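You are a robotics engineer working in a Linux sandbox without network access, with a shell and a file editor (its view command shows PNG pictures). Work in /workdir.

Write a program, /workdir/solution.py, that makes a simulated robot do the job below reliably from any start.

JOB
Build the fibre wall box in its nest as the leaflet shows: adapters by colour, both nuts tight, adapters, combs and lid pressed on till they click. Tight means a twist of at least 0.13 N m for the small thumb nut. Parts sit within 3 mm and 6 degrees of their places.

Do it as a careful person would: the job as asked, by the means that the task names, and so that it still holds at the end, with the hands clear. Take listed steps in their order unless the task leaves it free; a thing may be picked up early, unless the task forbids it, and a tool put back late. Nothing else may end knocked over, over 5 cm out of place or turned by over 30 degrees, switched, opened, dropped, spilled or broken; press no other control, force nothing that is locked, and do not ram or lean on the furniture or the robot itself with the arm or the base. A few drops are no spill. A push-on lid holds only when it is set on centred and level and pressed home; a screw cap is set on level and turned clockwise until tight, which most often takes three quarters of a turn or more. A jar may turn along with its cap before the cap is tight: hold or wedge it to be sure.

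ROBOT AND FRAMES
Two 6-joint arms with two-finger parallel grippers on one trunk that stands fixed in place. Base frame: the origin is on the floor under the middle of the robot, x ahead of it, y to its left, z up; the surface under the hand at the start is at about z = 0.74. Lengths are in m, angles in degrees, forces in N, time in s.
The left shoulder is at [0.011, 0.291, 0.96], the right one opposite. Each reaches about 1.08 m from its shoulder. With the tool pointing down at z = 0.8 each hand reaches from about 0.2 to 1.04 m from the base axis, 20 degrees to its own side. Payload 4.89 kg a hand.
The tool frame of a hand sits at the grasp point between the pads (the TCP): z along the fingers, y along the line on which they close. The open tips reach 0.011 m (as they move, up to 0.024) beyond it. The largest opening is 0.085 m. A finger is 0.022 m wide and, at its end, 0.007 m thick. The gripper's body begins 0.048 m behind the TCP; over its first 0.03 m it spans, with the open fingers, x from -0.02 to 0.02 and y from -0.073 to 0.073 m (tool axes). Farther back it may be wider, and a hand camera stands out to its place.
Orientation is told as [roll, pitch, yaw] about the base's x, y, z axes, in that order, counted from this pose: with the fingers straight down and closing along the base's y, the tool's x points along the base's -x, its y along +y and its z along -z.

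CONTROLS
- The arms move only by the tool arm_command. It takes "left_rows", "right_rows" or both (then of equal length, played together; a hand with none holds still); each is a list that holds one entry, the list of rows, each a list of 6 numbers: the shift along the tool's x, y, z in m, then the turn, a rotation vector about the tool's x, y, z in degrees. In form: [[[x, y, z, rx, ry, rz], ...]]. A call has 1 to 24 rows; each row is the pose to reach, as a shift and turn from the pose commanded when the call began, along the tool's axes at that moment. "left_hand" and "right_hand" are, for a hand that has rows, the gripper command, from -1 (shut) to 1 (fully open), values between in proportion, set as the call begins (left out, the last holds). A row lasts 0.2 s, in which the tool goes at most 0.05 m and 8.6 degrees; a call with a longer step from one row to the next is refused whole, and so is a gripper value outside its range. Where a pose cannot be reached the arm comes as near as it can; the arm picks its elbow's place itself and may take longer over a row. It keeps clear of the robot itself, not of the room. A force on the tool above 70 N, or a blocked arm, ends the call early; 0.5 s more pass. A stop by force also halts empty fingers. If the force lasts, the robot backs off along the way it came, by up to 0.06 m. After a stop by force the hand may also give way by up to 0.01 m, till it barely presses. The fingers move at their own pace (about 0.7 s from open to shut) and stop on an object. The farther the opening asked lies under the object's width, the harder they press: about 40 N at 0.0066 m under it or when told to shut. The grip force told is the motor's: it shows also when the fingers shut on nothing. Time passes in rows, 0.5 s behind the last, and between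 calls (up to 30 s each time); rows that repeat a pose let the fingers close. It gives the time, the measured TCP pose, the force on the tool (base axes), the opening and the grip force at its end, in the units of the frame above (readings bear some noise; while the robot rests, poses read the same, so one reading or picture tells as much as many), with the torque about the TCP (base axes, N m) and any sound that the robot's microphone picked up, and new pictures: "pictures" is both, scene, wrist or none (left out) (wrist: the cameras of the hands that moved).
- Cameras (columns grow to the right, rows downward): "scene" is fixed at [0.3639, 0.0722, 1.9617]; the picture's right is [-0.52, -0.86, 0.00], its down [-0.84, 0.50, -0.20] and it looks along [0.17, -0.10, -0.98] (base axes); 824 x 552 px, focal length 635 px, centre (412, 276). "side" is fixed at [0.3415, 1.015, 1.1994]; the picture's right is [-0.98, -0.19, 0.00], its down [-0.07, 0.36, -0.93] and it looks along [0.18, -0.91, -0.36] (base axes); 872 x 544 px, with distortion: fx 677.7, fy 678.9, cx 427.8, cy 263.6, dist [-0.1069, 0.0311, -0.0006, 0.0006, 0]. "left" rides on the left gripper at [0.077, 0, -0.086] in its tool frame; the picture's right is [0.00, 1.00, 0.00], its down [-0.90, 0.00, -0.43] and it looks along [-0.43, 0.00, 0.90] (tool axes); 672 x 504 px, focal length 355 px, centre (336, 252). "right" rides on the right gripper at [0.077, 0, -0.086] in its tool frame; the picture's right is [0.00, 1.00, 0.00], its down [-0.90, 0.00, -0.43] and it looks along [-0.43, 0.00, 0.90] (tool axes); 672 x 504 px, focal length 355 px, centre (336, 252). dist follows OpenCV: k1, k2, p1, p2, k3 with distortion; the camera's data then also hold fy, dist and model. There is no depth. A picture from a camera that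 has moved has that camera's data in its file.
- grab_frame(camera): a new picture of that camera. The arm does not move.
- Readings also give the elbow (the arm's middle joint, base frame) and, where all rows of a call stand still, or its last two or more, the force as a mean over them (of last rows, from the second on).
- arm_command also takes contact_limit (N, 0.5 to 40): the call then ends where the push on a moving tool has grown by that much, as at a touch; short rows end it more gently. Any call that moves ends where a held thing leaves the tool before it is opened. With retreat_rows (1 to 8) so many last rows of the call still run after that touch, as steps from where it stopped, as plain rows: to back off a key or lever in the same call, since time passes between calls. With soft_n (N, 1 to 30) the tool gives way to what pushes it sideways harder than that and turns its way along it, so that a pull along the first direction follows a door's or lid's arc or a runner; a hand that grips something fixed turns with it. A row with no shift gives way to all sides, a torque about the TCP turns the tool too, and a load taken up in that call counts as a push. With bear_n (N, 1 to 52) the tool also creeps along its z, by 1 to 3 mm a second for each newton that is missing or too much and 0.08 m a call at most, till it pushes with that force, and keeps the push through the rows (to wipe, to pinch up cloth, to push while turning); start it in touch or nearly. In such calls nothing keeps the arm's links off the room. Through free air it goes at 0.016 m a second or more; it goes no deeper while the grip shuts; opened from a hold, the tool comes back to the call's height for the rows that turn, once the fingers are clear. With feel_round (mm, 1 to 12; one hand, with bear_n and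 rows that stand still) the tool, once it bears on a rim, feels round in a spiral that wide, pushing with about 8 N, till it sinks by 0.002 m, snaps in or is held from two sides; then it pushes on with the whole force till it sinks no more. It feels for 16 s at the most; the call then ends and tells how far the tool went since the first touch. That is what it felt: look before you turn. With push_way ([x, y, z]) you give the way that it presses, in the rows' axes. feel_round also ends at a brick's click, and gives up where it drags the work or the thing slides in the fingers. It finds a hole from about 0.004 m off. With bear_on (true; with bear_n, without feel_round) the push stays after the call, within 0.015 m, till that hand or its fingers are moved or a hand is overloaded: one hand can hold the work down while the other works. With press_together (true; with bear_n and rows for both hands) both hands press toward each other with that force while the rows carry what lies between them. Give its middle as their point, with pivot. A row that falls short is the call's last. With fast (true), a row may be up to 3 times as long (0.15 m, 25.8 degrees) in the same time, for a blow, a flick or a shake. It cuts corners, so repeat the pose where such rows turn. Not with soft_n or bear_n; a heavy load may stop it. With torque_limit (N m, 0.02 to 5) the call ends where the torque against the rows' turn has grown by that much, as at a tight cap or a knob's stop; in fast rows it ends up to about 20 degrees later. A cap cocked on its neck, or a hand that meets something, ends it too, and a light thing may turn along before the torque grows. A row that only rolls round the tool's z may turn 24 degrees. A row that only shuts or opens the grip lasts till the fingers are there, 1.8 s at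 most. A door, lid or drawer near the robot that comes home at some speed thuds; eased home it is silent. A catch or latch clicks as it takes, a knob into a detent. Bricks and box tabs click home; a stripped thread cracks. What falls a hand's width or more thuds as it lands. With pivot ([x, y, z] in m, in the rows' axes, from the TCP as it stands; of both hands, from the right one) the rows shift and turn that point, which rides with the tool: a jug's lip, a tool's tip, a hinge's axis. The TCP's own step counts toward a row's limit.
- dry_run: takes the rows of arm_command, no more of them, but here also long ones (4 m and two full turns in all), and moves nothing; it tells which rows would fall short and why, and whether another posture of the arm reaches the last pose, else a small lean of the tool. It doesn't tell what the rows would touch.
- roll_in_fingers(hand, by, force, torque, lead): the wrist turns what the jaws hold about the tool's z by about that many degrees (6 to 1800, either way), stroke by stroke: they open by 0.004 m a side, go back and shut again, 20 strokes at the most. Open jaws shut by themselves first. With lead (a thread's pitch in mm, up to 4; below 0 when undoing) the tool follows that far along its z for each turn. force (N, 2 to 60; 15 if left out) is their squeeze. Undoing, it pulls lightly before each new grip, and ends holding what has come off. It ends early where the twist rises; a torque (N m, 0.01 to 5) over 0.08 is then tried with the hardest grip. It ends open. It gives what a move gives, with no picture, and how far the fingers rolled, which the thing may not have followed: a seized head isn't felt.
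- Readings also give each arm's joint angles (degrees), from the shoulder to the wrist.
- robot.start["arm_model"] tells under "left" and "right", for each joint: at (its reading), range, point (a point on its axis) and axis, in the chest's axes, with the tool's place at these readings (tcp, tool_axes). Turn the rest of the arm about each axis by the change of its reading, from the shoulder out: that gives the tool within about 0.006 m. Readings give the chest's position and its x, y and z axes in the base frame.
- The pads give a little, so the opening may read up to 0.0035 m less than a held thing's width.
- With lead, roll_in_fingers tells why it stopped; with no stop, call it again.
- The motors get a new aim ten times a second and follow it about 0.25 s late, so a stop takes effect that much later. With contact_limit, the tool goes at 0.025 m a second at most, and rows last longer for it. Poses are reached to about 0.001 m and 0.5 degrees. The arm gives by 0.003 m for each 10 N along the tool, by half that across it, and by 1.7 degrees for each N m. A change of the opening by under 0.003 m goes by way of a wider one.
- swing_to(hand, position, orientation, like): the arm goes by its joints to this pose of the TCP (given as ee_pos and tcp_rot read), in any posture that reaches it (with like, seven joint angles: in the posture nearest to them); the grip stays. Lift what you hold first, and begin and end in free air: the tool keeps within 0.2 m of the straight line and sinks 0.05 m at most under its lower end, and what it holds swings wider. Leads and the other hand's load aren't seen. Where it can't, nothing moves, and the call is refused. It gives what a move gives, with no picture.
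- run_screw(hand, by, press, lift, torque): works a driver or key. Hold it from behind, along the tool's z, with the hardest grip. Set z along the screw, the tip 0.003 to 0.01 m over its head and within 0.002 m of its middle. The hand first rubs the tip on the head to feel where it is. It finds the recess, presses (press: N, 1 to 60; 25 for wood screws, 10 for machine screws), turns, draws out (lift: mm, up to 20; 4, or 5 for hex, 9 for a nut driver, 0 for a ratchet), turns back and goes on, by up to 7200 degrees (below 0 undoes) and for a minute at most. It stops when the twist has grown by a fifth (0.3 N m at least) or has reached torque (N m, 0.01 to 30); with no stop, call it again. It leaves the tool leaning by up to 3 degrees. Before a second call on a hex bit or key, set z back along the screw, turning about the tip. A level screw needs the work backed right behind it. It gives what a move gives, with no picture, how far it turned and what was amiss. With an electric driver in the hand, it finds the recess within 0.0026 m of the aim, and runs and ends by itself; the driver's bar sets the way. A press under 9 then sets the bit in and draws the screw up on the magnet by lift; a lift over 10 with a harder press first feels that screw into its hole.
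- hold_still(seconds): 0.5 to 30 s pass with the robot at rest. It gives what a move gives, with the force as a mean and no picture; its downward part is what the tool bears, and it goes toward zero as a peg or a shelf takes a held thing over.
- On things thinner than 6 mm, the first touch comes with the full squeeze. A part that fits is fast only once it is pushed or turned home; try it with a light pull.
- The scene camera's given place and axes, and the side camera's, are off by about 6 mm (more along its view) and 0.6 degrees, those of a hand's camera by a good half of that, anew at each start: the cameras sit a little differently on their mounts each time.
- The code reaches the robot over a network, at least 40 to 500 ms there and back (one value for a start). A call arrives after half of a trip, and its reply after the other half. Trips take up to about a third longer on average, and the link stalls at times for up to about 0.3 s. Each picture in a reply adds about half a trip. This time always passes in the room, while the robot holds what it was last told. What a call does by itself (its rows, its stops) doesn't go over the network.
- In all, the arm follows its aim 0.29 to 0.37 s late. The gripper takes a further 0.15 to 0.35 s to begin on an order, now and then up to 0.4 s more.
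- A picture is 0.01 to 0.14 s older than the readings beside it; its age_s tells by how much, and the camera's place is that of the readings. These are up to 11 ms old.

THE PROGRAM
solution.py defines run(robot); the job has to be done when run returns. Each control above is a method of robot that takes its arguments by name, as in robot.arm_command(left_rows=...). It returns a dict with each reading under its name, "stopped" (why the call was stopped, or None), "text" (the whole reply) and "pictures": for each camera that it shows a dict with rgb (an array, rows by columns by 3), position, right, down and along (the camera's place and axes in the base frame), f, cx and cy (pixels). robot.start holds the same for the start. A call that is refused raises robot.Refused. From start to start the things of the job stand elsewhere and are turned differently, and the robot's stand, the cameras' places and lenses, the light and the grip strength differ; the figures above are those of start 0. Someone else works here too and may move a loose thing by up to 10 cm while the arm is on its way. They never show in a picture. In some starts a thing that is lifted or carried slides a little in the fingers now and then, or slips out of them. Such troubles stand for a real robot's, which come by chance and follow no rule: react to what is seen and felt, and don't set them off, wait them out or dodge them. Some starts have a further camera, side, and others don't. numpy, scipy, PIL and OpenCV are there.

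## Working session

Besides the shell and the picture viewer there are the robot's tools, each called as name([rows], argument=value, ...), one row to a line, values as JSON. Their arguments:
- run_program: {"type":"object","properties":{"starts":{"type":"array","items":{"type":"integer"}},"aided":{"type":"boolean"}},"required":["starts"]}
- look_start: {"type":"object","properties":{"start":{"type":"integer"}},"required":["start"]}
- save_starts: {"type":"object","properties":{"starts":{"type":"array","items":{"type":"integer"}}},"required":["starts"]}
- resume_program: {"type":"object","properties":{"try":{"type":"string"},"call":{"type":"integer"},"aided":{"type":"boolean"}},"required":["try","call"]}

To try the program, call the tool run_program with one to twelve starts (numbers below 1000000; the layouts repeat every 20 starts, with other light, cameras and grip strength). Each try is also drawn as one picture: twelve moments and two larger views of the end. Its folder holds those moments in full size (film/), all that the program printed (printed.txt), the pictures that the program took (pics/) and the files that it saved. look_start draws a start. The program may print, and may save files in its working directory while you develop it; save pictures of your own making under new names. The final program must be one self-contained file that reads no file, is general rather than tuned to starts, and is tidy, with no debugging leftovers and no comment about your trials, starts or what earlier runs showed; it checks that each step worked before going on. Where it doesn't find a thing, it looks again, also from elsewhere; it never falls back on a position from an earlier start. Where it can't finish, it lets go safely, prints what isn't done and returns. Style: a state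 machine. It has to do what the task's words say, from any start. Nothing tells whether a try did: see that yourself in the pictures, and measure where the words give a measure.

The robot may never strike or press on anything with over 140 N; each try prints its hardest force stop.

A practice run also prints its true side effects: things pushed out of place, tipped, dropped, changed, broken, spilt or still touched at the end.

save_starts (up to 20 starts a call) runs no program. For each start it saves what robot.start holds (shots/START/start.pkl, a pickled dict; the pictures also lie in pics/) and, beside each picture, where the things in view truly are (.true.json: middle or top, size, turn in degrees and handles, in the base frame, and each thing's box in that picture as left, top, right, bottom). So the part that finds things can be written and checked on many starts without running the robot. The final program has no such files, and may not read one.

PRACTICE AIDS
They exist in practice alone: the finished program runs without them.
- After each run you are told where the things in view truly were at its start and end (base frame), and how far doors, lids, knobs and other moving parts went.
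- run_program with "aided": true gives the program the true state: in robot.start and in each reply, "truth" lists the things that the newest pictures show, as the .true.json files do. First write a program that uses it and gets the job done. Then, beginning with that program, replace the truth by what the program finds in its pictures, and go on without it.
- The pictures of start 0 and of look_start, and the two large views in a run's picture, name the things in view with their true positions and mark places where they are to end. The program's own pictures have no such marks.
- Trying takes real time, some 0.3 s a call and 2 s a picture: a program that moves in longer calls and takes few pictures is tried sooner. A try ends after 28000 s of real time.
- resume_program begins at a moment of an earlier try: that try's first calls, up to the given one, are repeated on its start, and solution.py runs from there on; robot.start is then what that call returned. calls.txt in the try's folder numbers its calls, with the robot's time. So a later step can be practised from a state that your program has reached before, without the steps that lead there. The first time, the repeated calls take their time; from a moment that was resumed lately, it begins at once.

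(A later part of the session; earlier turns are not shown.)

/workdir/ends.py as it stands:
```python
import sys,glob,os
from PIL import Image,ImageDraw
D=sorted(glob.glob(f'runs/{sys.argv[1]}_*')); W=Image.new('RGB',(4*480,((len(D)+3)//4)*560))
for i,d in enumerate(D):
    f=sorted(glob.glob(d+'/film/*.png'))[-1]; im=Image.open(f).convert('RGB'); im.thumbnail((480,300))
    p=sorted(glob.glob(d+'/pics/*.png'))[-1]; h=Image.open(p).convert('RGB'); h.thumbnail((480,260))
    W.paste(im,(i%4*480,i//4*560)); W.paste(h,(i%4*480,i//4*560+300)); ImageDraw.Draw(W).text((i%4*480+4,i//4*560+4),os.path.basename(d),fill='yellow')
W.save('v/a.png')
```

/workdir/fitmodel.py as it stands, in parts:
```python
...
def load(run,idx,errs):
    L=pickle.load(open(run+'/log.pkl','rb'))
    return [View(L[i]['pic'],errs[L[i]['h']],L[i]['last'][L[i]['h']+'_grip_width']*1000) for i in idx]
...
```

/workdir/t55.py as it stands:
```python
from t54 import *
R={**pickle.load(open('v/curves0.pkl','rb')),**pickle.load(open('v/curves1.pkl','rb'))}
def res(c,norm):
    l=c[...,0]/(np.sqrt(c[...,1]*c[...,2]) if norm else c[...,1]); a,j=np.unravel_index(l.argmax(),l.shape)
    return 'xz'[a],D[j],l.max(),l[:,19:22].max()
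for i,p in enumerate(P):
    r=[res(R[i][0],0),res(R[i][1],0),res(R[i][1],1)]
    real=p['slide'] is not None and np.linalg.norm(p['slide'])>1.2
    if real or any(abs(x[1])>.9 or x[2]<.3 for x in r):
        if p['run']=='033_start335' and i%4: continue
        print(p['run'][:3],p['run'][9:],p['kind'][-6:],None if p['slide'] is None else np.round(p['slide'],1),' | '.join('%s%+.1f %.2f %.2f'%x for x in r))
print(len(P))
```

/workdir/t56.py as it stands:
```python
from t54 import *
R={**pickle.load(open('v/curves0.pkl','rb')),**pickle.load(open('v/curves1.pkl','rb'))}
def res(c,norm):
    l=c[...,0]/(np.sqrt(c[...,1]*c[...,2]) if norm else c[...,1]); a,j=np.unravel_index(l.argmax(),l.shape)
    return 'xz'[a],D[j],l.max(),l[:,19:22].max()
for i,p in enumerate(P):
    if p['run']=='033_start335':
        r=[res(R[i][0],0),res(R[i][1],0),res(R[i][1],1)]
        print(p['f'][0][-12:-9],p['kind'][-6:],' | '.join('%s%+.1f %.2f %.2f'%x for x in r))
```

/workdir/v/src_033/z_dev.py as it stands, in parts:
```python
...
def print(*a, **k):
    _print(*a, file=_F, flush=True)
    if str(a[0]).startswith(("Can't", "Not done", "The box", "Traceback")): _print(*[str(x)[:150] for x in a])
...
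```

```bash
cd /workdir && cat src/f_job.py
```

```text
# ---------------------------------------------------------------- the job

SURVEY_STATIONS = ((780, -18), (690, 0), (470, 0))
SURVEY_LANES = (280, 170, 350)
NUT_FREE, NUT_HELD_LIGHTLY = 23.0, 13.5
NUT_TURNS = 4.5
NUT_TWISTS = (0.18, 0.17, 0.16, 0.15, 0.14)
SIDE_STEPS = ((0, 0), (0.7, 0.5), (-0.7, -0.5), (0.7, -0.7), (-0.7, 0.7), (1.5, 0), (-1.5, 0), (0, 1.5), (0, -1.5))
ATTEMPTS_PER_STEP = 45


class State(Enum):
    SURVEY = auto()
    APPROACH = auto()
    SEARCH = auto()
    GRASP = auto()
    CARRY = auto()
    SET_ASIDE = auto()
    INSERT = auto()
    PRESS = auto()
    SCREW = auto()
    RELEASE = auto()
    CHECK = auto()
    RECOVER = auto()
    INSPECT = auto()
    RESUME = auto()
    LEAVE = auto()
    DONE = auto()


class Job:
    """The state machine. Each state is a method of its name that returns the next state."""

    def __init__(self, robot):
        self.robot = robot
        self.arms = [Arm(robot, "left"), Arm(robot, "right")]
        self.scene = self.grasp_plan = self.grasp_view = self.held = self.seat = self.failed_state = None
        self.surveys = self.searches = self.attempts = 0
        self.failed_grasps = []

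    @property
    def arm(self):
        return self.arms[0]

    @property
    def to_do(self):
        return STEPS[len(self.scene.fitted) if self.scene else 0:]

    @property
    def step(self):
        return self.to_do[0]

    def work(self):
        state = State.SURVEY
        while state is not State.DONE:
            self.attempts += state in (State.APPROACH, State.RECOVER)
            try:
                if self.attempts > ATTEMPTS_PER_STEP and state is not State.LEAVE:
                    raise Impasse("too many attempts at one step")
                state = getattr(self, state.name.lower())()
            except (Setback, self.robot.Refused, ValueError, cv2.error) as why:
                print(f"Setback in {state.name}: {why}")
                self.failed_state, state = state, State.DONE if state is State.LEAVE else State.RECOVER
            except Impasse as why:
                print(f"Can't go on: {why}")
                state = State.DONE if state is State.LEAVE else State.LEAVE
        print("Not done: " + ", ".join(s.name for s in self.to_do) if self.to_do else "The box is built.")

    # ---- moving and looking

    def route(self, goal):
        """The way for the working hand, with what it holds, over everything in the scene, or None."""
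        width = round(self.arm.opening)
        if not self.held:
            return plan_route(self.scene, self.arm, goal, hand_points(WIDE_OPEN, width), 50)
        points = np.vstack([hand_points(width, width), self.held(body_points(self.step.kind))])
        return plan_route(self.scene, self.arm, goal, points, 14)

    def travel(self, goal, opening=None):
        rows = self.route(goal)
        if rows is None:
            raise Setback("no free way for the arm")
        self.arm.follow(rows, opening)

    def take_over(self, arm):
        """Makes this arm the working one and puts the other to rest."""
        if arm is not self.arm:
            self.travel(self.arm.rest, WIDE_OPEN)
            self.arms.reverse()

    def note(self, arm, view):
        self.scene.update(Chart(view, arm.bench_tone, arm.box.p[2]))

    def sweep(self):
        """Pictures of the whole bench from both hands, each time from other places."""
        lane = SURVEY_LANES[self.surveys % len(SURVEY_LANES)]
        self.surveys += 1
        views = {}
        for arm in self.arms:
            views[arm] = []
            for x, pitch in SURVEY_STATIONS:
                arm.move(tool_pose((x, lane * arm.side, arm.rest.p[2]), 0, (0, pitch)), WIDE_OPEN)
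                views[arm].append(arm.look())
            arm.move(arm.rest)
        return views

    def look_along(self, start, end):
        """Pictures of the ground between two points, from both sides."""
        views = []
        for share, side in ((0.75, 1), (0.75, -1), (0.25, -1), (0.25, 1)):
            spot = np.r_[(start + share * (end - start))[:2], self.scene.box.p[2]]
            pose = plan_vantage(self.scene, self.arm, spot, side * (45 + 60 * share) + 10 * self.searches)
            if pose and self.route(pose):
                self.travel(pose, WIDE_OPEN)
                views.append(self.arm.look())
        return views

    def look_at_seat(self):
        spot = self.arm.box(self.step.seat.p)
        return self.look_along(spot, spot)

    def measure_box(self, arm, nest):
        """Calibrates the arm's camera on the box. Returns whether the model fits the pictures."""
        views = []
        for place, yaw, lean in (((-10, 0, 150), 0, (0, 0)), ((-30, 0, 110), 0, (0, -25)),
                                 ((-20, -30, 85), -90, (0, 0)), ((-20, 30, 85), 90, (0, 0)),
                                 ((-20, 0, 110), 90 * arm.side, (-22 * arm.side, 0))):
            arm.move(tool_pose(nest(place), yaw + nest.yaw, lean))
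            views.append(arm.look())
        arm.rise(60)
        arm.move(arm.rest)
        arm.box = calibrate(views, arm.bench_tone, nest)
        return arm.box is not None

    def pinpoint(self, part, view):
        """Fits a loose part's pose to a close picture. Returns whether it is really there."""
        kind, others = part.kind, self.scene.things(self.arm.box, without=part)
        turns = (0, -12, 12, -25, 25) if kind.size[0] < 40 and not kind.round else (0,)
        pose, support = max((fit_edges([view], kind.shape, part.pose.nudged((0, 0, 0, 0, 0, yaw)),
                                       kind.free_axes, (9, 6, 4, 3, 2, 1.5), others) for yaw in turns),
                            key=itemgetter(1))
        if support < 0.55:
            return False
        part.pose = pose
        return True

    def in_fingers(self, view):
        """The pose of the part that the fingers have just shut on, in the tool frame."""
        plan, kind, tool = self.grasp_plan, self.step.kind, view.tool
        if not plan.direct:
            return plan.grip.held
        place = tool @ plan.grip.held
        length = np.r_[tool.r[:2, 0], 0] / np.linalg.norm(tool.r[:2, 0])
        place.p += length * ((plan.part.pose.p - place.p) @ length)
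        place.p[2] = plan.part.pose.p[2]
        axes = np.r_[length, 0, 0, 0][None]
        if kind.knob:
            place.r, axes = plan.part.pose.r, FLAT_AXES
        fitted, support = max((fit_edges([view], kind.shape, place.shifted(*shift * length), axes, (3, 2, 1.5),
                                         self.scene.things(self.arm.box)) for shift in (0, -1.5, 1.5)),
                              key=lambda fit: fit[1] - 0.05 * np.linalg.norm(fit[0].p - place.p))
        return tool.inv() @ (fitted if support > 0.5 else place)

    def is_seated(self, views):
        kind, seat = self.step.kind, self.arm.box @ self.step.seat
        found, support = fit_edges(views, kind.shape, seat, kind.free_axes, (6, 4, 3, 2, 1.5),
                                   self.scene.things(self.arm.box))
        return support > 0.45 and np.linalg.norm(found.p - seat.p) < 2.5 and found.angle_to(seat) < 5

    def holds_part(self):
        grip = self.grasp_plan.grip
        return grip.width - 4 < self.arm.opening < grip.span + 2

    def let_go(self):
        """Opens and lifts the hand, and notes where the part was left."""
        if self.held:
            self.scene.lose(self.step.kind, self.arm.tool @ self.held)
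        self.arm.grip(self.arm.opening + 9)
        self.held = None
        self.arm.rise(self.step.kind.viewing_height)

    def put_down(self):
        """Lowers the held part until it rests on something, and lets go."""
        arm = self.arm
        bottom = (arm.aim @ self.held)(body_points(self.step.kind))[:, 2].min()
        arm.lower(arm.aim.shifted(dz=arm.box.p[2] - 6 - bottom), 5, pace=3)
        self.let_go()

    # ---- states

    def survey(self):
        """Finds the nest, calibrates both hand cameras on it and lists the loose parts."""
        if self.surveys == len(SURVEY_LANES):
            raise Impasse("the box in its nest is not to be found")
        views = self.sweep()
        for arm in self.arms:
            arm.bench_tone = bench_tone(views[arm])
        nest = find_nest(views, {arm: arm.bench_tone for arm in self.arms})
        if nest is None or not all(self.measure_box(arm, nest) for arm in self.arms):
            return State.SURVEY
        charts = [Chart(view, arm.bench_tone, arm.box.p[2]) for arm in self.arms for view in views[arm]]
        self.scene = Scene(self.arm.box, Bench(charts, self.arm.box))
        for chart in charts:
            self.scene.update(chart)
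        return State.APPROACH

    def missing(self):
        kinds = [step.kind for step in self.to_do]
        return [kind for kind in kinds if len(self.scene.parts(kind)) < kinds.count(kind)]

    def choose(self, parts):
        """The best grasp of one of these parts. A part that is astray is fetched first."""
        plans = [plan_grasp(self.scene, self.arms, self.step, part, Relief(self.scene, 1, part),
                            self.failed_grasps) for part in parts]
        if not any(plans):
            self.scene.forget(parts[0])
            raise Setback(f"no way to take hold of the {self.step.kind.name} where it seems to lie")
        return min(filter(None, plans), key=lambda plan: (not plan.part.astray, plan.cost))

    def approach(self):
        """Brings a hand over the next part and measures where it lies now."""
        kind = self.step.kind
        if self.missing() and self.searches < (3 if self.scene.parts(kind) else 7):
            return State.SEARCH
        if not self.scene.parts(kind):
            raise Impasse(f"no {kind.name} is to be found")
        plan = self.choose(self.scene.parts(kind))
        self.take_over(plan.arm)
        self.travel(plan.tool.shifted(dz=kind.viewing_height), WIDE_OPEN)
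        view = self.arm.look()
        self.note(self.arm, view)
        near = [p for p in self.scene.parts(kind) if np.linalg.norm(p.pose.p - plan.part.pose.p) < 12]
        if not near:
            raise Setback(f"the {kind.name} is not where it was")
        if not self.pinpoint(near[0], view):
            self.scene.forget(near[0])
            raise Setback(f"what looked like the {kind.name} does not fit its shape")
        self.grasp_plan, self.searches = self.choose(near[:1]), 0
        return State.GRASP

    def search(self):
        """Looks for a missing part: in turn closely where it went missing, and over the whole bench."""
        self.searches += 1
        if self.searches % 2:
            kind = self.missing()[0]
            trail = self.scene.next_trail(kind)
            self.take_over(max(self.arms, key=lambda arm: arm.side * np.mean(trail, 0)[1] + 100 * (arm is self.arm)))
            views = {self.arm: self.look_along(*trail)}
            part = views[self.arm] and Hunt(views[self.arm], self.arm.bench_tone, kind,
                                            self.scene).find(trail, least_merit=0.36 - 0.015 * self.searches)
            if part:
                self.scene.loose.append(part)
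        else:
            self.travel(self.arm.rest, WIDE_OPEN)
            views = self.sweep()
        for arm in views:
            for view in views[arm]:
                self.note(arm, view)
        return State.APPROACH

    def grasp(self):
        """Closes on the part and notes how it sits in the fingers."""
        plan = self.grasp_plan
        self.take_over(plan.arm)
        arm, above = self.arm, plan.tool.shifted(dz=50)
        if arm.aim.angle_to(above) > 10 or np.hypot(*(arm.aim.p - above.p)[:2]) > 12:
            self.travel(above)
        self.scene.forget(plan.part)
        self.failed_grasps.append(plan.tool)
        arm.move(above, plan.grip.opening)
        arm.descend(plan.tool)
        self.grasp_view = arm.look(opening=0)
        if not self.holds_part():
            raise Setback(f"the fingers closed to {arm.opening:.0f} mm, not on the {plan.part.kind.name}")
        self.failed_grasps.pop()
        self.held, arm.clicked = self.in_fingers(self.grasp_view), False
        return State.CARRY if plan.direct else State.SET_ASIDE

    def carry(self):
        """Takes the part over its seat and makes sure that it has not slid."""
        self.seat = seat_pose(self.scene, self.arm, self.step, self.held)
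        if self.seat is None:
            return State.SET_ASIDE
        self.travel(self.seat.shifted(dz=self.step.entry + 10))
        view = self.arm.look()
        if not self.holds_part():
            raise Setback("the part is no longer in the fingers")
        if has_slid(self.grasp_view, view, self.step.kind.shape, self.held):
            raise Setback("the part has slid in the fingers")
        return State.INSERT

    def set_aside(self):
        """Lays the held part on free bench, to take it anew. After a mishap it must be found again."""
        plan, kind = self.grasp_plan, self.step.kind
        places = spare_places(self.scene, self.arms, self.step, plan.grip)
        place = next((place for place in places if self.route(place.shifted(dz=25))), self.grasp_view.tool)
        self.travel(place.shifted(dz=25))
        pose = place @ self.held
        self.put_down()
        if not (plan.direct or plan.part.astray):
            self.scene.loose.append(Part(kind, Pose.flat(*pose.p[:2], self.arm.box.p[2], pose.yaw), np.inf))
        return State.APPROACH

    def insert(self):
        """Lowers the part into its guides, trying a little to each side if it stands on them."""
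        arm, step = self.arm, self.step
        for dx, dy in SIDE_STEPS:
            arm.move(self.seat.shifted(dx, dy, step.entry + 4))
            arm.lower(self.seat.shifted(dx, dy, -2), 10, pace=2)
            if arm.clicked:
                return State.RELEASE
            if not self.holds_part():
                raise Setback("the part is no longer in the fingers")
            gap = arm.tool.p[2] - self.seat.p[2]
            if step.kind is NUT and gap < step.standoff / 3:
                self.held = NUT.turned_over(self.held)
                raise Setback("the nut slides down its stud, so it seems to be upside down")
            if gap < step.standoff + 1.6:
                return State.SCREW if step.kind is NUT else State.RELEASE
            arm.move(arm.aim.shifted(dz=self.seat.p[2] + step.entry + 4 - arm.aim.p[2]), stride=10)
        raise Setback(f"{step.name} does not go into its seat")

    def screw(self):
        """Runs the nut down in long strokes with a light grip, then tightens it to a set twist."""
        arm, seat = self.arm, self.arm.box @ self.step.seat
        self.scene.lose(NUT, seat.shifted(dz=self.step.standoff))
        self.held = None
        stud, height, turns = seat.p[:2], arm.tool.p[2], 0.0
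        for _ in range(11):
            arm.grip(NUT_FREE)
            arm.roll(stud, height, 135)
            arm.grip(NUT_HELD_LIGHTLY)
            if arm.opening < NUT_HELD_LIGHTLY + 1.5:
                raise Setback("the nut is not on its stud")
            stopped = arm.roll(stud, max(height - 0.75 * THREAD_PITCH, self.seat.p[2]), -135, torque_limit=0.06)
            stroke = (135 - arm.roll_angle) / 360
            turns, height = turns + stroke, max(height - stroke * THREAD_PITCH, self.seat.p[2])
            if stopped and turns > NUT_TURNS:
                break
        for twist in NUT_TWISTS if turns > NUT_TURNS else ():
            arm.grip(NUT_FREE)
            arm.roll(stud, height, 0)
            if arm.tighten(twist):
                print(f"{self.step.name}: tightened to {twist} N m after {turns:.1f} turns")
                return State.RELEASE
        self.let_go()
        raise Impasse(f"{self.step.name} does not come down tight")

    def release(self):
        self.let_go()
        return State.PRESS if self.step.click_force and not self.arm.clicked else State.CHECK

    def press(self):
        """Pushes on the part's top with the finger tips, a little harder each time, until it clicks."""
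        arm, step = self.arm, self.step
        opening = (step.kind.knob or step.kind.size[1]) - 15
        top = Pose((arm.box @ step.seat)((0, 0, step.kind.size[2] + tip_reach(opening))), self.seat.r)
        arm.move(top.shifted(dz=12), opening)
        arm.lower(top.shifted(dz=-2), 6)
        for _ in range(12):
            if arm.clicked or arm.force[2] > step.click_force:
                break
            arm.send([arm.aim.shifted(dz=-dz) for dz in (1.5, 3, 3, 3)])
        arm.send([top.shifted(dz=12)] * 2)
        arm.move(self.seat.shifted(dz=step.kind.viewing_height), stride=20)
        if not arm.clicked:
            self.scene.lose(step.kind, step.kind.turned_over(arm.box @ step.seat))
            raise Setback(f"{step.name} does not click and may be upside down")
        return State.CHECK

    def check(self):
        """Looks whether the part sits in its place, and if in doubt again from the sides."""
        step = self.step
        if not (self.is_seated([self.arm.look(WIDE_OPEN)]) or self.is_seated(self.look_at_seat())):
            raise (Impasse if step.standoff else Setback)(f"{step.name} does not sit in its place")
        self.scene.fitted.append(step)
        self.attempts, self.failed_grasps = 0, []
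        return State.APPROACH if self.to_do else State.LEAVE

    def recover(self):
        """Gets the hand free and empty after a setback."""
        arm = self.arm
        if self.scene is None:
            return State.SURVEY
        if self.held and self.holds_part():
            if self.failed_state is not State.SET_ASIDE:
                arm.rise(15)
                return State.SET_ASIDE
            self.put_down()
            return State.APPROACH
        slipped_over_box = self.held and np.hypot(*(arm.tool.p - arm.box.p)[:2]) < 200
        if self.held:
            self.scene.lose(self.step.kind, arm.tool @ self.held, since=self.grasp_view.tool)
        self.held = None
        arm.grip(arm.opening + 9)
        arm.rise(30)
        return State.INSPECT if slipped_over_box else State.APPROACH

    def inspect(self):
        """Looks whether a part that slipped has fallen into its own guides. If askew, it is taken anew."""
        arm, step, kind = self.arm, self.step, self.step.kind
        seat, body = arm.box @ step.seat, body_points(kind)
        resting = seat.shifted(dz=step.standoff * (not arm.clicked))
        pose, support = fit_edges(self.look_at_seat(), kind.shape, resting, np.eye(6), (4, 3, 2, 1.5),
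                                  self.scene.things(arm.box))
        if support < 0.65 or pose.p[2] < seat.p[2] - 2:
            return State.APPROACH
        self.seat = seat_pose(self.scene, arm, step, grips(kind, 0)[0].held)
        if self.seat and np.linalg.norm(pose(body) - resting(body), axis=1).max() < 2.5:
            return State.RESUME
        self.scene.loose.append(Part(kind, pose, np.inf, astray=True))
        return State.APPROACH

    def resume(self):
        """Goes on with a part that has fallen straight into its guides, as if it had been set there."""
        arm, step = self.arm, self.step
        self.travel(self.seat.shifted(dz=step.kind.viewing_height))
        if step.kind is not NUT:
            return State.PRESS if step.click_force and not arm.clicked else State.CHECK
        arm.grip(NUT_FREE + 6)
        arm.descend(self.seat.shifted(dz=step.standoff))
        return State.SCREW

    def leave(self):
        """Puts down what is held and takes the hands clear."""
        if self.held:
            self.put_down()
        if self.scene:
            self.travel(self.arm.rest, WIDE_OPEN)
        return State.DONE


def run(robot):
    Job(robot).work()
```

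```bash
cd /workdir && python3 t55.py 2>&1 | tail -90; python3 ends.py 033
```

```text
018 91 litter [-0.8 -0.5 -0.9] x+0.0 0.84 0.84 | x+0.0 0.80 0.80 | x+0.0 0.80 0.80
018 94 dapter [-0.5 -0.2  3. ] z+2.5 0.61 0.30 | z+2.5 0.64 0.30 | z+2.5 0.58 0.29
018 94  cover [0.7 0.2 5.5] z+5.0 0.63 0.32 | z+5.0 0.70 0.35 | z+5.0 0.64 0.30
018 97 dapter [ 1.   0.2 -0.6] x+0.0 0.63 0.63 | x+0.0 0.67 0.67 | x+0.0 0.60 0.60
018 98 mb nut [-0.1  1.2 -0.3] x+0.0 0.77 0.77 | x+0.0 0.77 0.77 | x+0.0 0.74 0.74
018 98 comb [-0.7 -0.2 -1. ] x+0.0 0.84 0.84 | x+0.0 0.84 0.84 | x+0.0 0.92 0.92
018 99  cover [0.8 0.9 0.6] x+0.0 0.62 0.62 | x+0.0 0.69 0.69 | x+0.0 0.67 0.67
027 1015 litter [-0.2  0.2  1.8] z+1.5 0.77 0.64 | z+1.5 0.74 0.69 | z+1.5 0.78 0.73
027 1015 comb [1.  0.1 1.1] x+0.0 0.87 0.87 | x+0.0 0.88 0.88 | x+0.0 0.92 0.92
027 1016 mb nut [ 0.7 -1.1 -0.1] x+0.0 0.69 0.69 | x+0.0 0.69 0.69 | x+0.0 0.70 0.70
027 1016  cover [ 0.4 -0.5  0.4] x+0.0 0.55 0.55 | z-1.0 0.61 0.60 | x+0.0 0.61 0.61
027 1034 litter [-0.  -1.   0.7] x+0.0 0.81 0.81 | x+0.0 0.79 0.79 | x+0.0 0.82 0.82
027 1034 comb [ 0.3 -0.8 -0.9] x+0.0 0.88 0.88 | x+0.0 0.89 0.89 | x+0.0 0.92 0.92
027 1034  cover [-0.1 -0.4  6. ] z+5.5 0.60 0.30 | z+5.5 0.68 0.35 | z+5.5 0.61 0.30
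027 1036 litter [-1.   0.7  0.4] x+0.0 0.80 0.80 | x+0.0 0.75 0.75 | x+0.0 0.77 0.77
027 1057 dapter [1.  0.4 0.6] x+0.0 0.57 0.57 | x+0.0 0.64 0.64 | x+0.0 0.60 0.60
027 1057 litter [-0.1  0.3  1.5] z+2.5 0.71 0.46 | z+2.5 0.70 0.57 | z+2.5 0.72 0.59
027 1057 spool [0.8 0.3 0.9] x+0.0 0.87 0.87 | x+0.0 0.86 0.86 | x+0.0 0.87 0.87
027 1058 comb [0.2 1.  0.8] x+0.0 0.90 0.90 | x+0.0 0.91 0.91 | x+0.0 0.92 0.92
027 1061 spool [ 0.1 -0.   1.5] z+0.5 0.83 0.83 | z+0.5 0.84 0.84 | z+0.5 0.85 0.85
027 1063 rommet [-0.3  0.6 -1.1] x+0.0 0.61 0.61 | x+0.0 0.57 0.57 | x+0.0 0.62 0.62
027 1084 lid None z+5.0 0.80 0.23 | z+5.0 0.78 0.43 | z+5.0 0.80 0.57
027 302 litter [-0.7  0.6  1.6] z+2.5 0.77 0.50 | z+2.5 0.72 0.59 | z+2.0 0.76 0.63
029 400 rommet [ 0.6 -0.9 -0.6] x+0.0 0.71 0.71 | x+0.0 0.66 0.66 | x+0.0 0.69 0.69
029 400 dapter [0.1 0.6 1.5] z+1.0 0.60 0.53 | z+1.0 0.64 0.56 | z+1.5 0.58 0.52
029 406 comb [-0.6 -0.5  3.6] z+3.0 0.83 0.67 | z+3.0 0.83 0.67 | z+3.0 0.86 0.71
029 414 dapter [-0.7  0.8  0.5] x+0.0 0.64 0.64 | x+0.0 0.67 0.67 | x+0.0 0.63 0.63
029 416 comb [ 0.5 -0.3  4.6] z+3.5 0.70 0.62 | z+3.5 0.71 0.63 | z+3.5 0.83 0.76
029 418 litter [ 0.8 -0.4  1.1] x+0.0 0.85 0.85 | x+0.0 0.79 0.79 | x+0.0 0.80 0.80
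030 403 mp bar [ 0.4 -1.1  0.4] x+0.0 0.46 0.46 | x+0.0 0.52 0.52 | x+0.0 0.61 0.61
030 405  cover [ 0.1 -0.4  0.1] z-1.0 0.61 0.58 | z-1.0 0.74 0.69 | z-1.0 0.70 0.66
030 413 litter [ 0.9 -0.5  0.9] x+0.0 0.80 0.80 | x+0.0 0.74 0.74 | x+0.0 0.78 0.78
030 413 comb [-0.2  1.2  0.8] x+0.0 0.83 0.83 | x+0.0 0.83 0.83 | x+0.0 0.89 0.89
030 413  cover [-0.8  0.6  0.7] z-0.5 0.62 0.62 | x+0.0 0.69 0.69 | x+0.0 0.64 0.64
030 417 rommet [-0.8  0.9  0.4] x+0.0 0.69 0.69 | x+0.0 0.64 0.64 | x+0.0 0.67 0.67
030 417 dapter [ 0.8 -0.6  0.7] x+0.0 0.61 0.61 | x+0.0 0.64 0.64 | x+0.0 0.62 0.62
030 417 litter [ 0.1 -0.3 -1.2] x+0.0 0.82 0.82 | x+0.0 0.77 0.77 | x+0.0 0.81 0.81
030 419 rommet [-0.5  1.  -0.5] x-0.5 0.61 0.61 | x+0.0 0.57 0.57 | x+0.0 0.54 0.54
031 426 ssette [-0.1  0.1  4.1] z+3.5 0.78 0.55 | z+4.0 0.85 0.57 | z+3.5 0.87 0.59
031 437 litter [-0.4  1.1 -0.9] x+0.0 0.87 0.87 | x+0.0 0.82 0.82 | x+0.0 0.83 0.83
032 453 ssette [0.9 0.3 3.5] z+3.5 0.75 0.44 | z+3.5 0.76 0.40 | z+3.5 0.79 0.44
021 300 mb nut None z-2.5 0.58 0.12 | z-2.5 0.57 0.12 | z-2.5 0.54 0.12
021 301 comb None x-3.5 0.85 0.62 | x-3.5 0.85 0.63 | z+1.5 0.83 0.60
021 301 lid None z+2.0 0.53 0.43 | z+2.5 0.64 0.26 | z+2.5 0.62 0.28
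021 302 mp bar None z+1.0 0.57 0.56 | z+1.0 0.59 0.57 | z+1.0 0.64 0.62
021 303 dapter None z+2.5 0.56 0.15 | z+3.0 0.58 0.15 | z+2.5 0.58 0.18
021 305 ssette None z+3.0 0.75 0.48 | z+3.0 0.83 0.48 | z+3.0 0.82 0.49
021 305 ssette None z-1.0 0.52 0.51 | z-1.0 0.64 0.63 | x+0.0 0.61 0.61
021 307 comb None z+2.5 0.74 0.64 | z+2.5 0.74 0.64 | z+2.5 0.85 0.75
021 310 comb None z+1.0 0.84 0.76 | z+1.0 0.85 0.77 | z+1.0 0.87 0.80
021 310 ssette None z-0.5 0.46 0.46 | z-1.0 0.51 0.51 | z-0.5 0.51 0.51
028 313 ssette None z-1.0 0.50 0.50 | z-0.5 0.56 0.56 | z-0.5 0.56 0.56
028 315 comb None z+1.0 0.84 0.65 | z+1.0 0.84 0.65 | z+1.0 0.84 0.66
028 317 litter None z+2.5 0.75 0.44 | z+2.5 0.71 0.55 | z+2.5 0.77 0.59
028 318 comb None x-7.0 0.87 0.83 | x-7.0 0.87 0.83 | x+0.0 0.90 0.90
028 319 ssette None z-0.5 0.56 0.56 | z-1.0 0.61 0.60 | z-0.5 0.60 0.60
028 320 rommet None z+1.5 0.67 0.53 | z+1.5 0.58 0.39 | z+1.5 0.56 0.36
033 324 litter None z+3.0 0.80 0.41 | z+3.0 0.78 0.58 | z+3.0 0.80 0.59
033 326 litter None z+2.5 0.86 0.53 | z+2.5 0.87 0.70 | z+2.5 0.84 0.70
033 326 comb None z+1.5 0.79 0.66 | z+1.5 0.79 0.66 | z+1.5 0.85 0.71
033 328 comb None x-4.5 0.82 0.79 | x-4.5 0.82 0.79 | x+0.0 0.88 0.88
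033 330 dapter None z+3.0 0.63 0.14 | z+3.0 0.69 0.15 | z+3.0 0.69 0.17
033 330 comb None x-4.5 0.82 0.80 | x-4.5 0.83 0.81 | x+0.0 0.87 0.87
033 331 comb None x-4.5 0.84 0.83 | x+0.0 0.84 0.84 | x+0.0 0.91 0.91
033 333 dapter None z+2.5 0.67 0.26 | z+2.5 0.69 0.26 | z+2.0 0.64 0.27
033 333 mp bar None z+1.0 0.52 0.49 | z+1.0 0.59 0.56 | z+1.0 0.65 0.61
033 333 ssette None z-0.5 0.45 0.45 | z-1.0 0.49 0.48 | z-0.5 0.52 0.52
033 333 lid None z+5.5 0.21 0.09 | z+6.0 0.37 0.12 | z+6.0 0.44 0.15
033 335 ssette None z-1.0 0.50 0.49 | z-1.0 0.63 0.61 | x+0.0 0.62 0.62
1317
```

View /workdir/v/a.png

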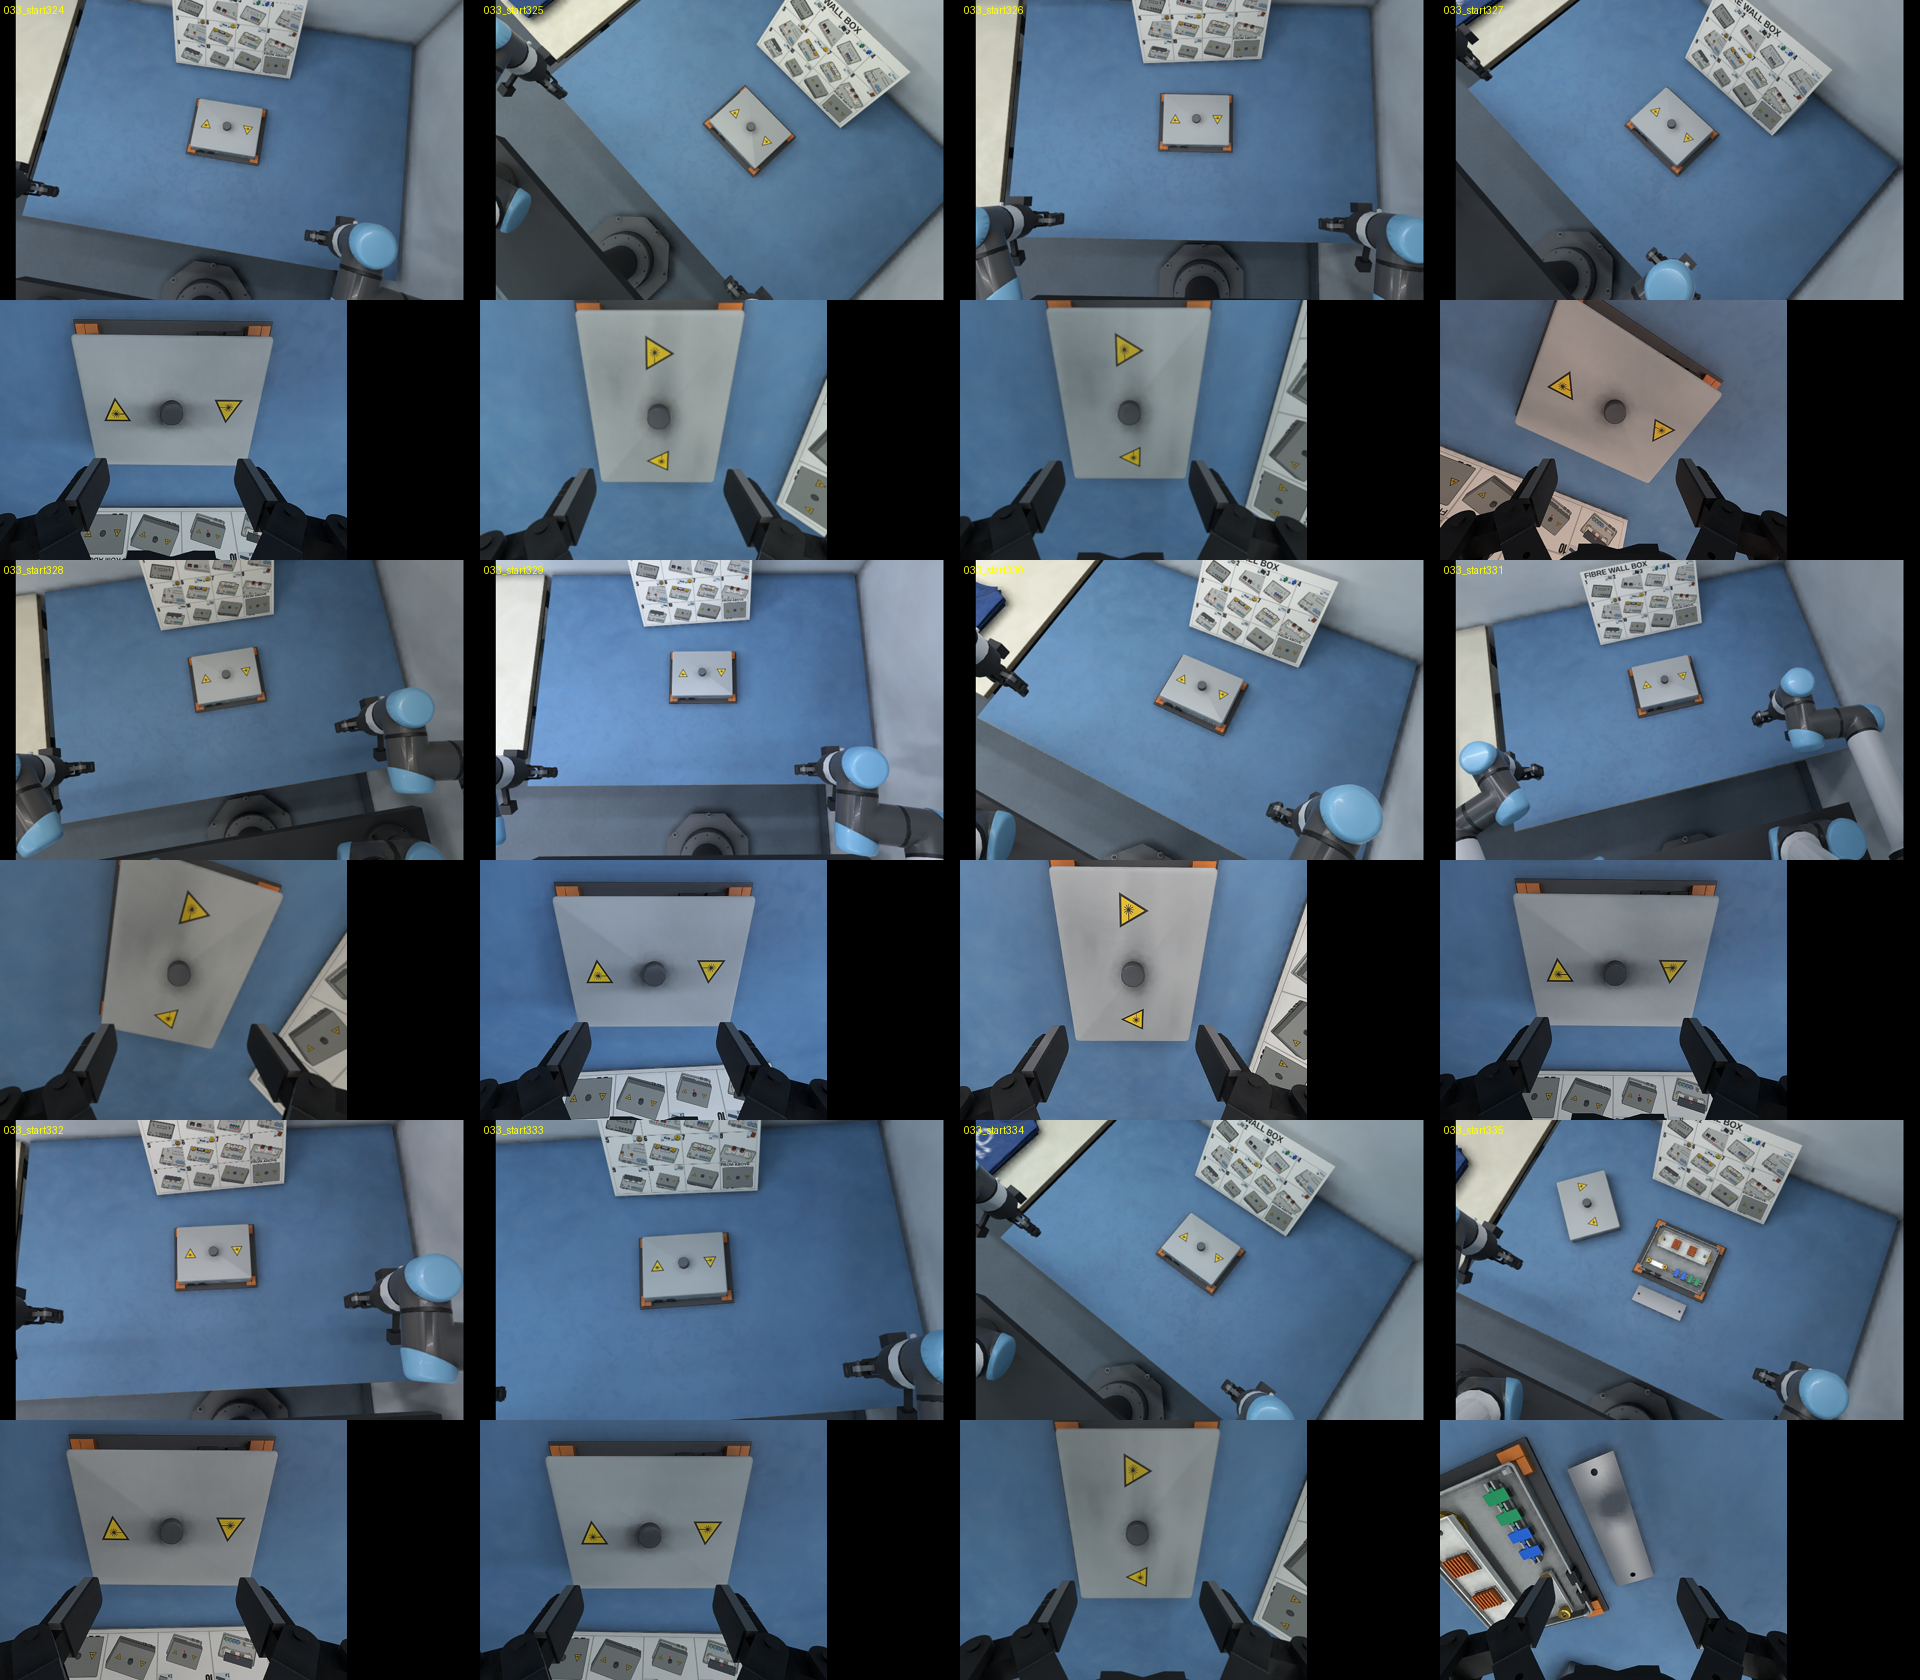

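```bash
cd /workdir && python3 t56.py; cat ends.py; cat runs/033_start335/printed.txt | head -40
```

```text
063 rommet x+0.0 0.67 0.67 | x+0.0 0.69 0.69 | x+0.0 0.71 0.71
087 rommet z+1.5 0.44 0.37 | z+1.5 0.43 0.33 | z+1.5 0.42 0.32
115 rommet x+0.0 0.61 0.61 | x+0.0 0.52 0.52 | x+0.0 0.57 0.57
61_ dapter x+0.0 0.59 0.59 | x+0.0 0.66 0.66 | x+0.0 0.62 0.62
76_ dapter x+0.0 0.61 0.61 | x+0.0 0.66 0.66 | x+0.0 0.61 0.61
90_ dapter x+0.0 0.55 0.55 | x+0.0 0.62 0.62 | x+0.0 0.58 0.58
04_ dapter x+0.0 0.48 0.48 | x+0.0 0.53 0.53 | x+0.0 0.49 0.49
19_ mp bar x+0.0 0.48 0.48 | x+0.0 0.55 0.55 | x+0.0 0.62 0.62
234 mb nut x+0.0 0.77 0.77 | x+0.0 0.77 0.77 | x+0.0 0.76 0.76
286 mb nut x+0.0 0.66 0.66 | x+0.0 0.66 0.66 | x+0.0 0.67 0.67
39_ litter x+0.0 0.80 0.80 | x+0.0 0.75 0.75 | x+0.0 0.79 0.79
53_ spool x+0.0 0.82 0.82 | x+0.0 0.84 0.84 | x+0.0 0.85 0.85
68_ spool x+0.0 0.82 0.82 | x+0.0 0.82 0.82 | x+0.0 0.83 0.83
86_ ssette x+0.0 0.83 0.83 | x+0.0 0.89 0.89 | x+0.0 0.89 0.89
99_ comb z+3.0 0.80 0.61 | z+3.0 0.80 0.61 | z+3.0 0.85 0.67
424 comb x-6.0 0.81 0.76 | z+1.0 0.81 0.76 | z+1.0 0.87 0.81
447 comb x+0.0 0.88 0.88 | x+0.0 0.88 0.88 | x+0.0 0.93 0.93
62_ comb x+0.0 0.85 0.85 | x+0.0 0.85 0.85 | x+0.0 0.88 0.88
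476 ssette x+0.0 0.62 0.62 | x+0.0 0.75 0.75 | x+0.0 0.61 0.61
500 ssette x+0.0 0.51 0.51 | x+0.0 0.63 0.63 | x+0.0 0.63 0.63
526 ssette z-0.5 0.50 0.50 | z-0.5 0.63 0.63 | z-0.5 0.63 0.63
551 ssette x+0.0 0.51 0.51 | z-1.0 0.63 0.62 | x+0.0 0.63 0.63
576 ssette z+5.0 0.54 0.31 | z+5.0 0.64 0.36 | z+5.0 0.63 0.34
601 ssette z-1.0 0.53 0.52 | x+0.0 0.65 0.65 | x+0.0 0.65 0.65
626 ssette z-1.0 0.50 0.49 | z-1.0 0.63 0.61 | x+0.0 0.62 0.62
650 ssette z-1.0 0.49 0.49 | z-1.0 0.62 0.61 | x+0.0 0.62 0.62
675 ssette x+0.0 0.53 0.53 | z-0.5 0.65 0.65 | x+0.0 0.65 0.65
700 ssette x+0.0 0.53 0.53 | x+0.0 0.66 0.66 | x+0.0 0.67 0.67
725 ssette x+0.0 0.51 0.51 | x+0.0 0.64 0.64 | x+0.0 0.65 0.65
750 ssette x+0.0 0.51 0.51 | z-1.0 0.61 0.61 | z-0.5 0.62 0.62
774 ssette x+0.0 0.52 0.52 | x+0.0 0.65 0.65 | x+0.0 0.65 0.65
799 ssette x+0.0 0.53 0.53 | z-1.0 0.65 0.64 | z-0.5 0.61 0.61
824 ssette x+0.0 0.53 0.53 | x+0.0 0.65 0.65 | x+0.0 0.66 0.66
import sys,glob,os
from PIL import Image,ImageDraw
D=sorted(glob.glob(f'runs/{sys.argv[1]}_*')); W=Image.new('RGB',(4*480,((len(D)+3)//4)*560))
for i,d in enumerate(D):
    f=sorted(glob.glob(d+'/film/*.png'))[-1]; im=Image.open(f).convert('RGB'); im.thumbnail((480,300))
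    p=sorted(glob.glob(d+'/pics/*.png'))[-1]; h=Image.open(p).convert('RGB'); h.thumbnail((480,260))
    W.paste(im,(i%4*480,i//4*560)); W.paste(h,(i%4*480,i//4*560+300)); ImageDraw.Draw(W).text((i%4*480+4,i//4*560+4),os.path.basename(d),fill='yellow')
W.save('v/a.png')
Setback in CARRY: the part has slid in the fingers
Setback in APPROACH: the blue adapter is not where it was
thumb nut 1: tightened to 0.18 N m after 6.0 turns
thumb nut 2: tightened to 0.18 N m after 6.0 turns
Setback in CARRY: the part has slid in the fingers
Setback in CARRY: the part has slid in the fingers
Setback in CARRY: the part has slid in the fingers
Setback in CARRY: the part has slid in the fingers
Setback in CARRY: the part has slid in the fingers
Setback in CARRY: the part has slid in the fingers
Setback in CARRY: the part has slid in the fingers
Setback in CARRY: the part has slid in the fingers
Setback in CARRY: the part has slid in the fingers
Setback in CARRY: the part has slid in the fingers
Setback in CARRY: the part has slid in the fingers
Setback in CARRY: the part has slid in the fingers
Setback in CARRY: the part has slid in the fingers
Setback in CARRY: the part has slid in the fingers
Setback in CARRY: the part has slid in the fingers
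Setback in CARRY: the part has slid in the fingers
Setback in CARRY: the part has slid in the fingers
Can't go on: too many attempts at one step
Not done: cassette cover, lid
```

```bash
cd /workdir && cat > t57.py <<'E'
from t54 import *
R={**pickle.load(open('v/curves0.pkl','rb')),**pickle.load(open('v/curves1.pkl','rb'))}
def res(c,norm):
    l=c[...,0]/(np.sqrt(c[...,1]*c[...,2]) if norm else c[...,1]); far=np.delete(l,[19,20,21],1); still=l[:,19:22].max()
    a,j=np.unravel_index(far.argmax(),far.shape)
    return far.max()-still, still, 'xz'[a], np.delete(D,[19,20,21])[j]
for band in (0,1):
    A=[(res(R[i][band],1),p) for i,p in enumerate(P)]
    print('band',band,'min still of non-fired',np.round(sorted(r[1] for r,p in A if r[0]<0.04)[:6],2))
    for r,p in sorted(A,key=lambda t:-t[0][0]):
        if -0.012<r[0]<0.09 and p['run']!='033_start335': print('  %.3f %.2f %s%+.1f'%r,p['run'],p['kind'],None if p['slide'] is None else np.round(p['slide'],1))
    print('  335 cover',np.round([r[0] for r,p in A if p['run']=='033_start335' and 'cover' in p['kind']],3))
E
python3 t57.py; grep -n "def outline" -A22 src/a_geom.py; grep -n "def clear" -A14 src/a_geom.py;  grep -n "def cover" -A14 src/a_geom.py; grep -n "def grown" -A4 src/*.py
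```

```text
band 0 min still of non-fired [0.38 0.4  0.41 0.43 0.43 0.43]
  0.076 0.79 z+1.0 021_start310 comb None
  0.073 0.76 z+3.5 029_start416 comb [ 0.5 -0.3  4.6]
  0.062 0.51 z+1.0 029_start400 green adapter [0.1 0.6 1.5]
  0.044 0.56 z+1.0 033_start333 clamp bar None
  0.023 0.53 z-1.0 030_start405 cassette cover [ 0.1 -0.4  0.1]
  0.013 0.59 z+1.0 021_start302 clamp bar None
  -0.001 0.43 z-1.0 028_start313 cassette None
  -0.005 0.50 z-1.0 030_start405 cassette cover [-0.1  0.4 -0.1]
  -0.007 0.83 z+1.0 027_start1061 spool [ 0.1 -0.   1.5]
  -0.008 0.40 z-1.0 021_start310 cassette None
  -0.010 0.48 z-1.0 021_start305 cassette None
  -0.011 0.55 z-1.0 018_start96 cassette cover [0.4 0.5 0.8]
  -0.012 0.47 z-1.0 021_start302 cassette None
  335 cover []
band 1 min still of non-fired [0.38 0.44 0.45 0.45 0.46 0.46]
  0.077 0.80 z+1.0 021_start310 comb None
  0.067 0.76 z+3.5 029_start416 comb [ 0.5 -0.3  4.6]
  0.065 0.52 z+1.5 029_start400 green adapter [0.1 0.6 1.5]
  0.053 0.73 z+1.5 027_start1015 splitter [-0.2  0.2  1.8]
  0.047 0.61 z+1.0 033_start333 clamp bar None
  0.033 0.66 z-1.0 030_start405 cassette cover [ 0.1 -0.4  0.1]
  0.017 0.62 z+1.0 021_start302 clamp bar None
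  -0.005 0.66 z-1.0 030_start405 cassette cover [-0.1  0.4 -0.1]
  -0.006 0.85 z+1.0 027_start1061 spool [ 0.1 -0.   1.5]
  -0.008 0.51 z-1.0 021_start310 cassette None
  -0.011 0.52 z-1.0 033_start333 cassette None
  -0.012 0.61 z-1.0 027_start1016 cassette cover [ 0.4 -0.5  0.4]
  335 cover []
297:    def outline(self, shape, pose, others=()):
298-        """The shape's edges in sight: points in its own frame, pixels and pixel normals."""
299-        eye = self.camera.p
300-        p, t = shape.edges(pose.inv()(eye))
301-        world = pose(p)
302-        keep = self.shows(world)
303-        for other, place in others:
304-            back = place.inv()
305-            keep &= ~other.hides(back(world), back(eye), grow=0.3)
306-        uv = self.project(world)
307-        along = self.project(pose(p + t)) - uv
308-        length = np.linalg.norm(along, axis=1)
309-        keep &= length > 0.35 * self.focal[0] / np.linalg.norm(world - eye, axis=1)
310-        along = along[keep] / length[keep, None]
311-        return p[keep], uv[keep], along[:, ::-1] * (1, -1)
312-
313-    def find_edges(self, uv, normals, reach):
314-        """Offset to the nearest strong edge along each normal, and that edge's contrast."""
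315-        steps = np.arange(-reach - 1, reach + 1.01, 0.5)
316-        across = normals[:, ::-1] * (1, -1)
317-        pixels = uv[:, None] + steps[:, None] * normals[:, None]
318-        profile = sum(self.colours(pixels + s * across[:, None]) for s in (-1, 0, 1)) / 3
319-        slope = np.linalg.norm(profile[:, 2:] - profile[:, :-2], axis=2)
286:    def clear(self):
287-        """Mask of the pixels that the hand leaves free."""
288-        return ~grown(self.cover(self.hand, self.tool), 4)
289-
290-    def colours(self, pixels):
291-        uv = np.asarray(pixels, np.float32)
292-        flat = uv.reshape(len(uv), -1, 2)
293-        found = cv2.remap(self.image, flat[..., 0], flat[..., 1], cv2.INTER_LINEAR,
294-                          borderMode=cv2.BORDER_REPLICATE)
295-        return found.reshape(uv.shape[:-1] + (3,))
296-
297-    def outline(self, shape, pose, others=()):
298-        """The shape's edges in sight: points in its own frame, pixels and pixel normals."""
299-        eye = self.camera.p
300-        p, t = shape.edges(pose.inv()(eye))
278:    def cover(self, shape, pose):
279-        """Mask of the pixels that the shape covers."""
280-        mask = np.zeros(self.rgb.shape[:2], np.uint8)
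281-        for hull in shape.hulls:
282-            corners = np.clip(self.project(pose(hull)), -20000, 20000)
283-            cv2.fillConvexPoly(mask, cv2.convexHull(np.int32(np.round(corners * 8))), 1, shift=3)
284-        return mask > 0
285-
286-    def clear(self):
287-        """Mask of the pixels that the hand leaves free."""
288-        return ~grown(self.cover(self.hand, self.tool), 4)
289-
290-    def colours(self, pixels):
291-        uv = np.asarray(pixels, np.float32)
292-        flat = uv.reshape(len(uv), -1, 2)
src/a_geom.py:39:def grown(mask, radius):
src/a_geom.py-40-    disc = cv2.getStructuringElement(cv2.MORPH_ELLIPSE, (2 * radius + 1,) * 2)
src/a_geom.py-41-    return cv2.dilate(mask.astype(np.uint8), disc) > 0
src/a_geom.py-42-
src/a_geom.py-43-
```

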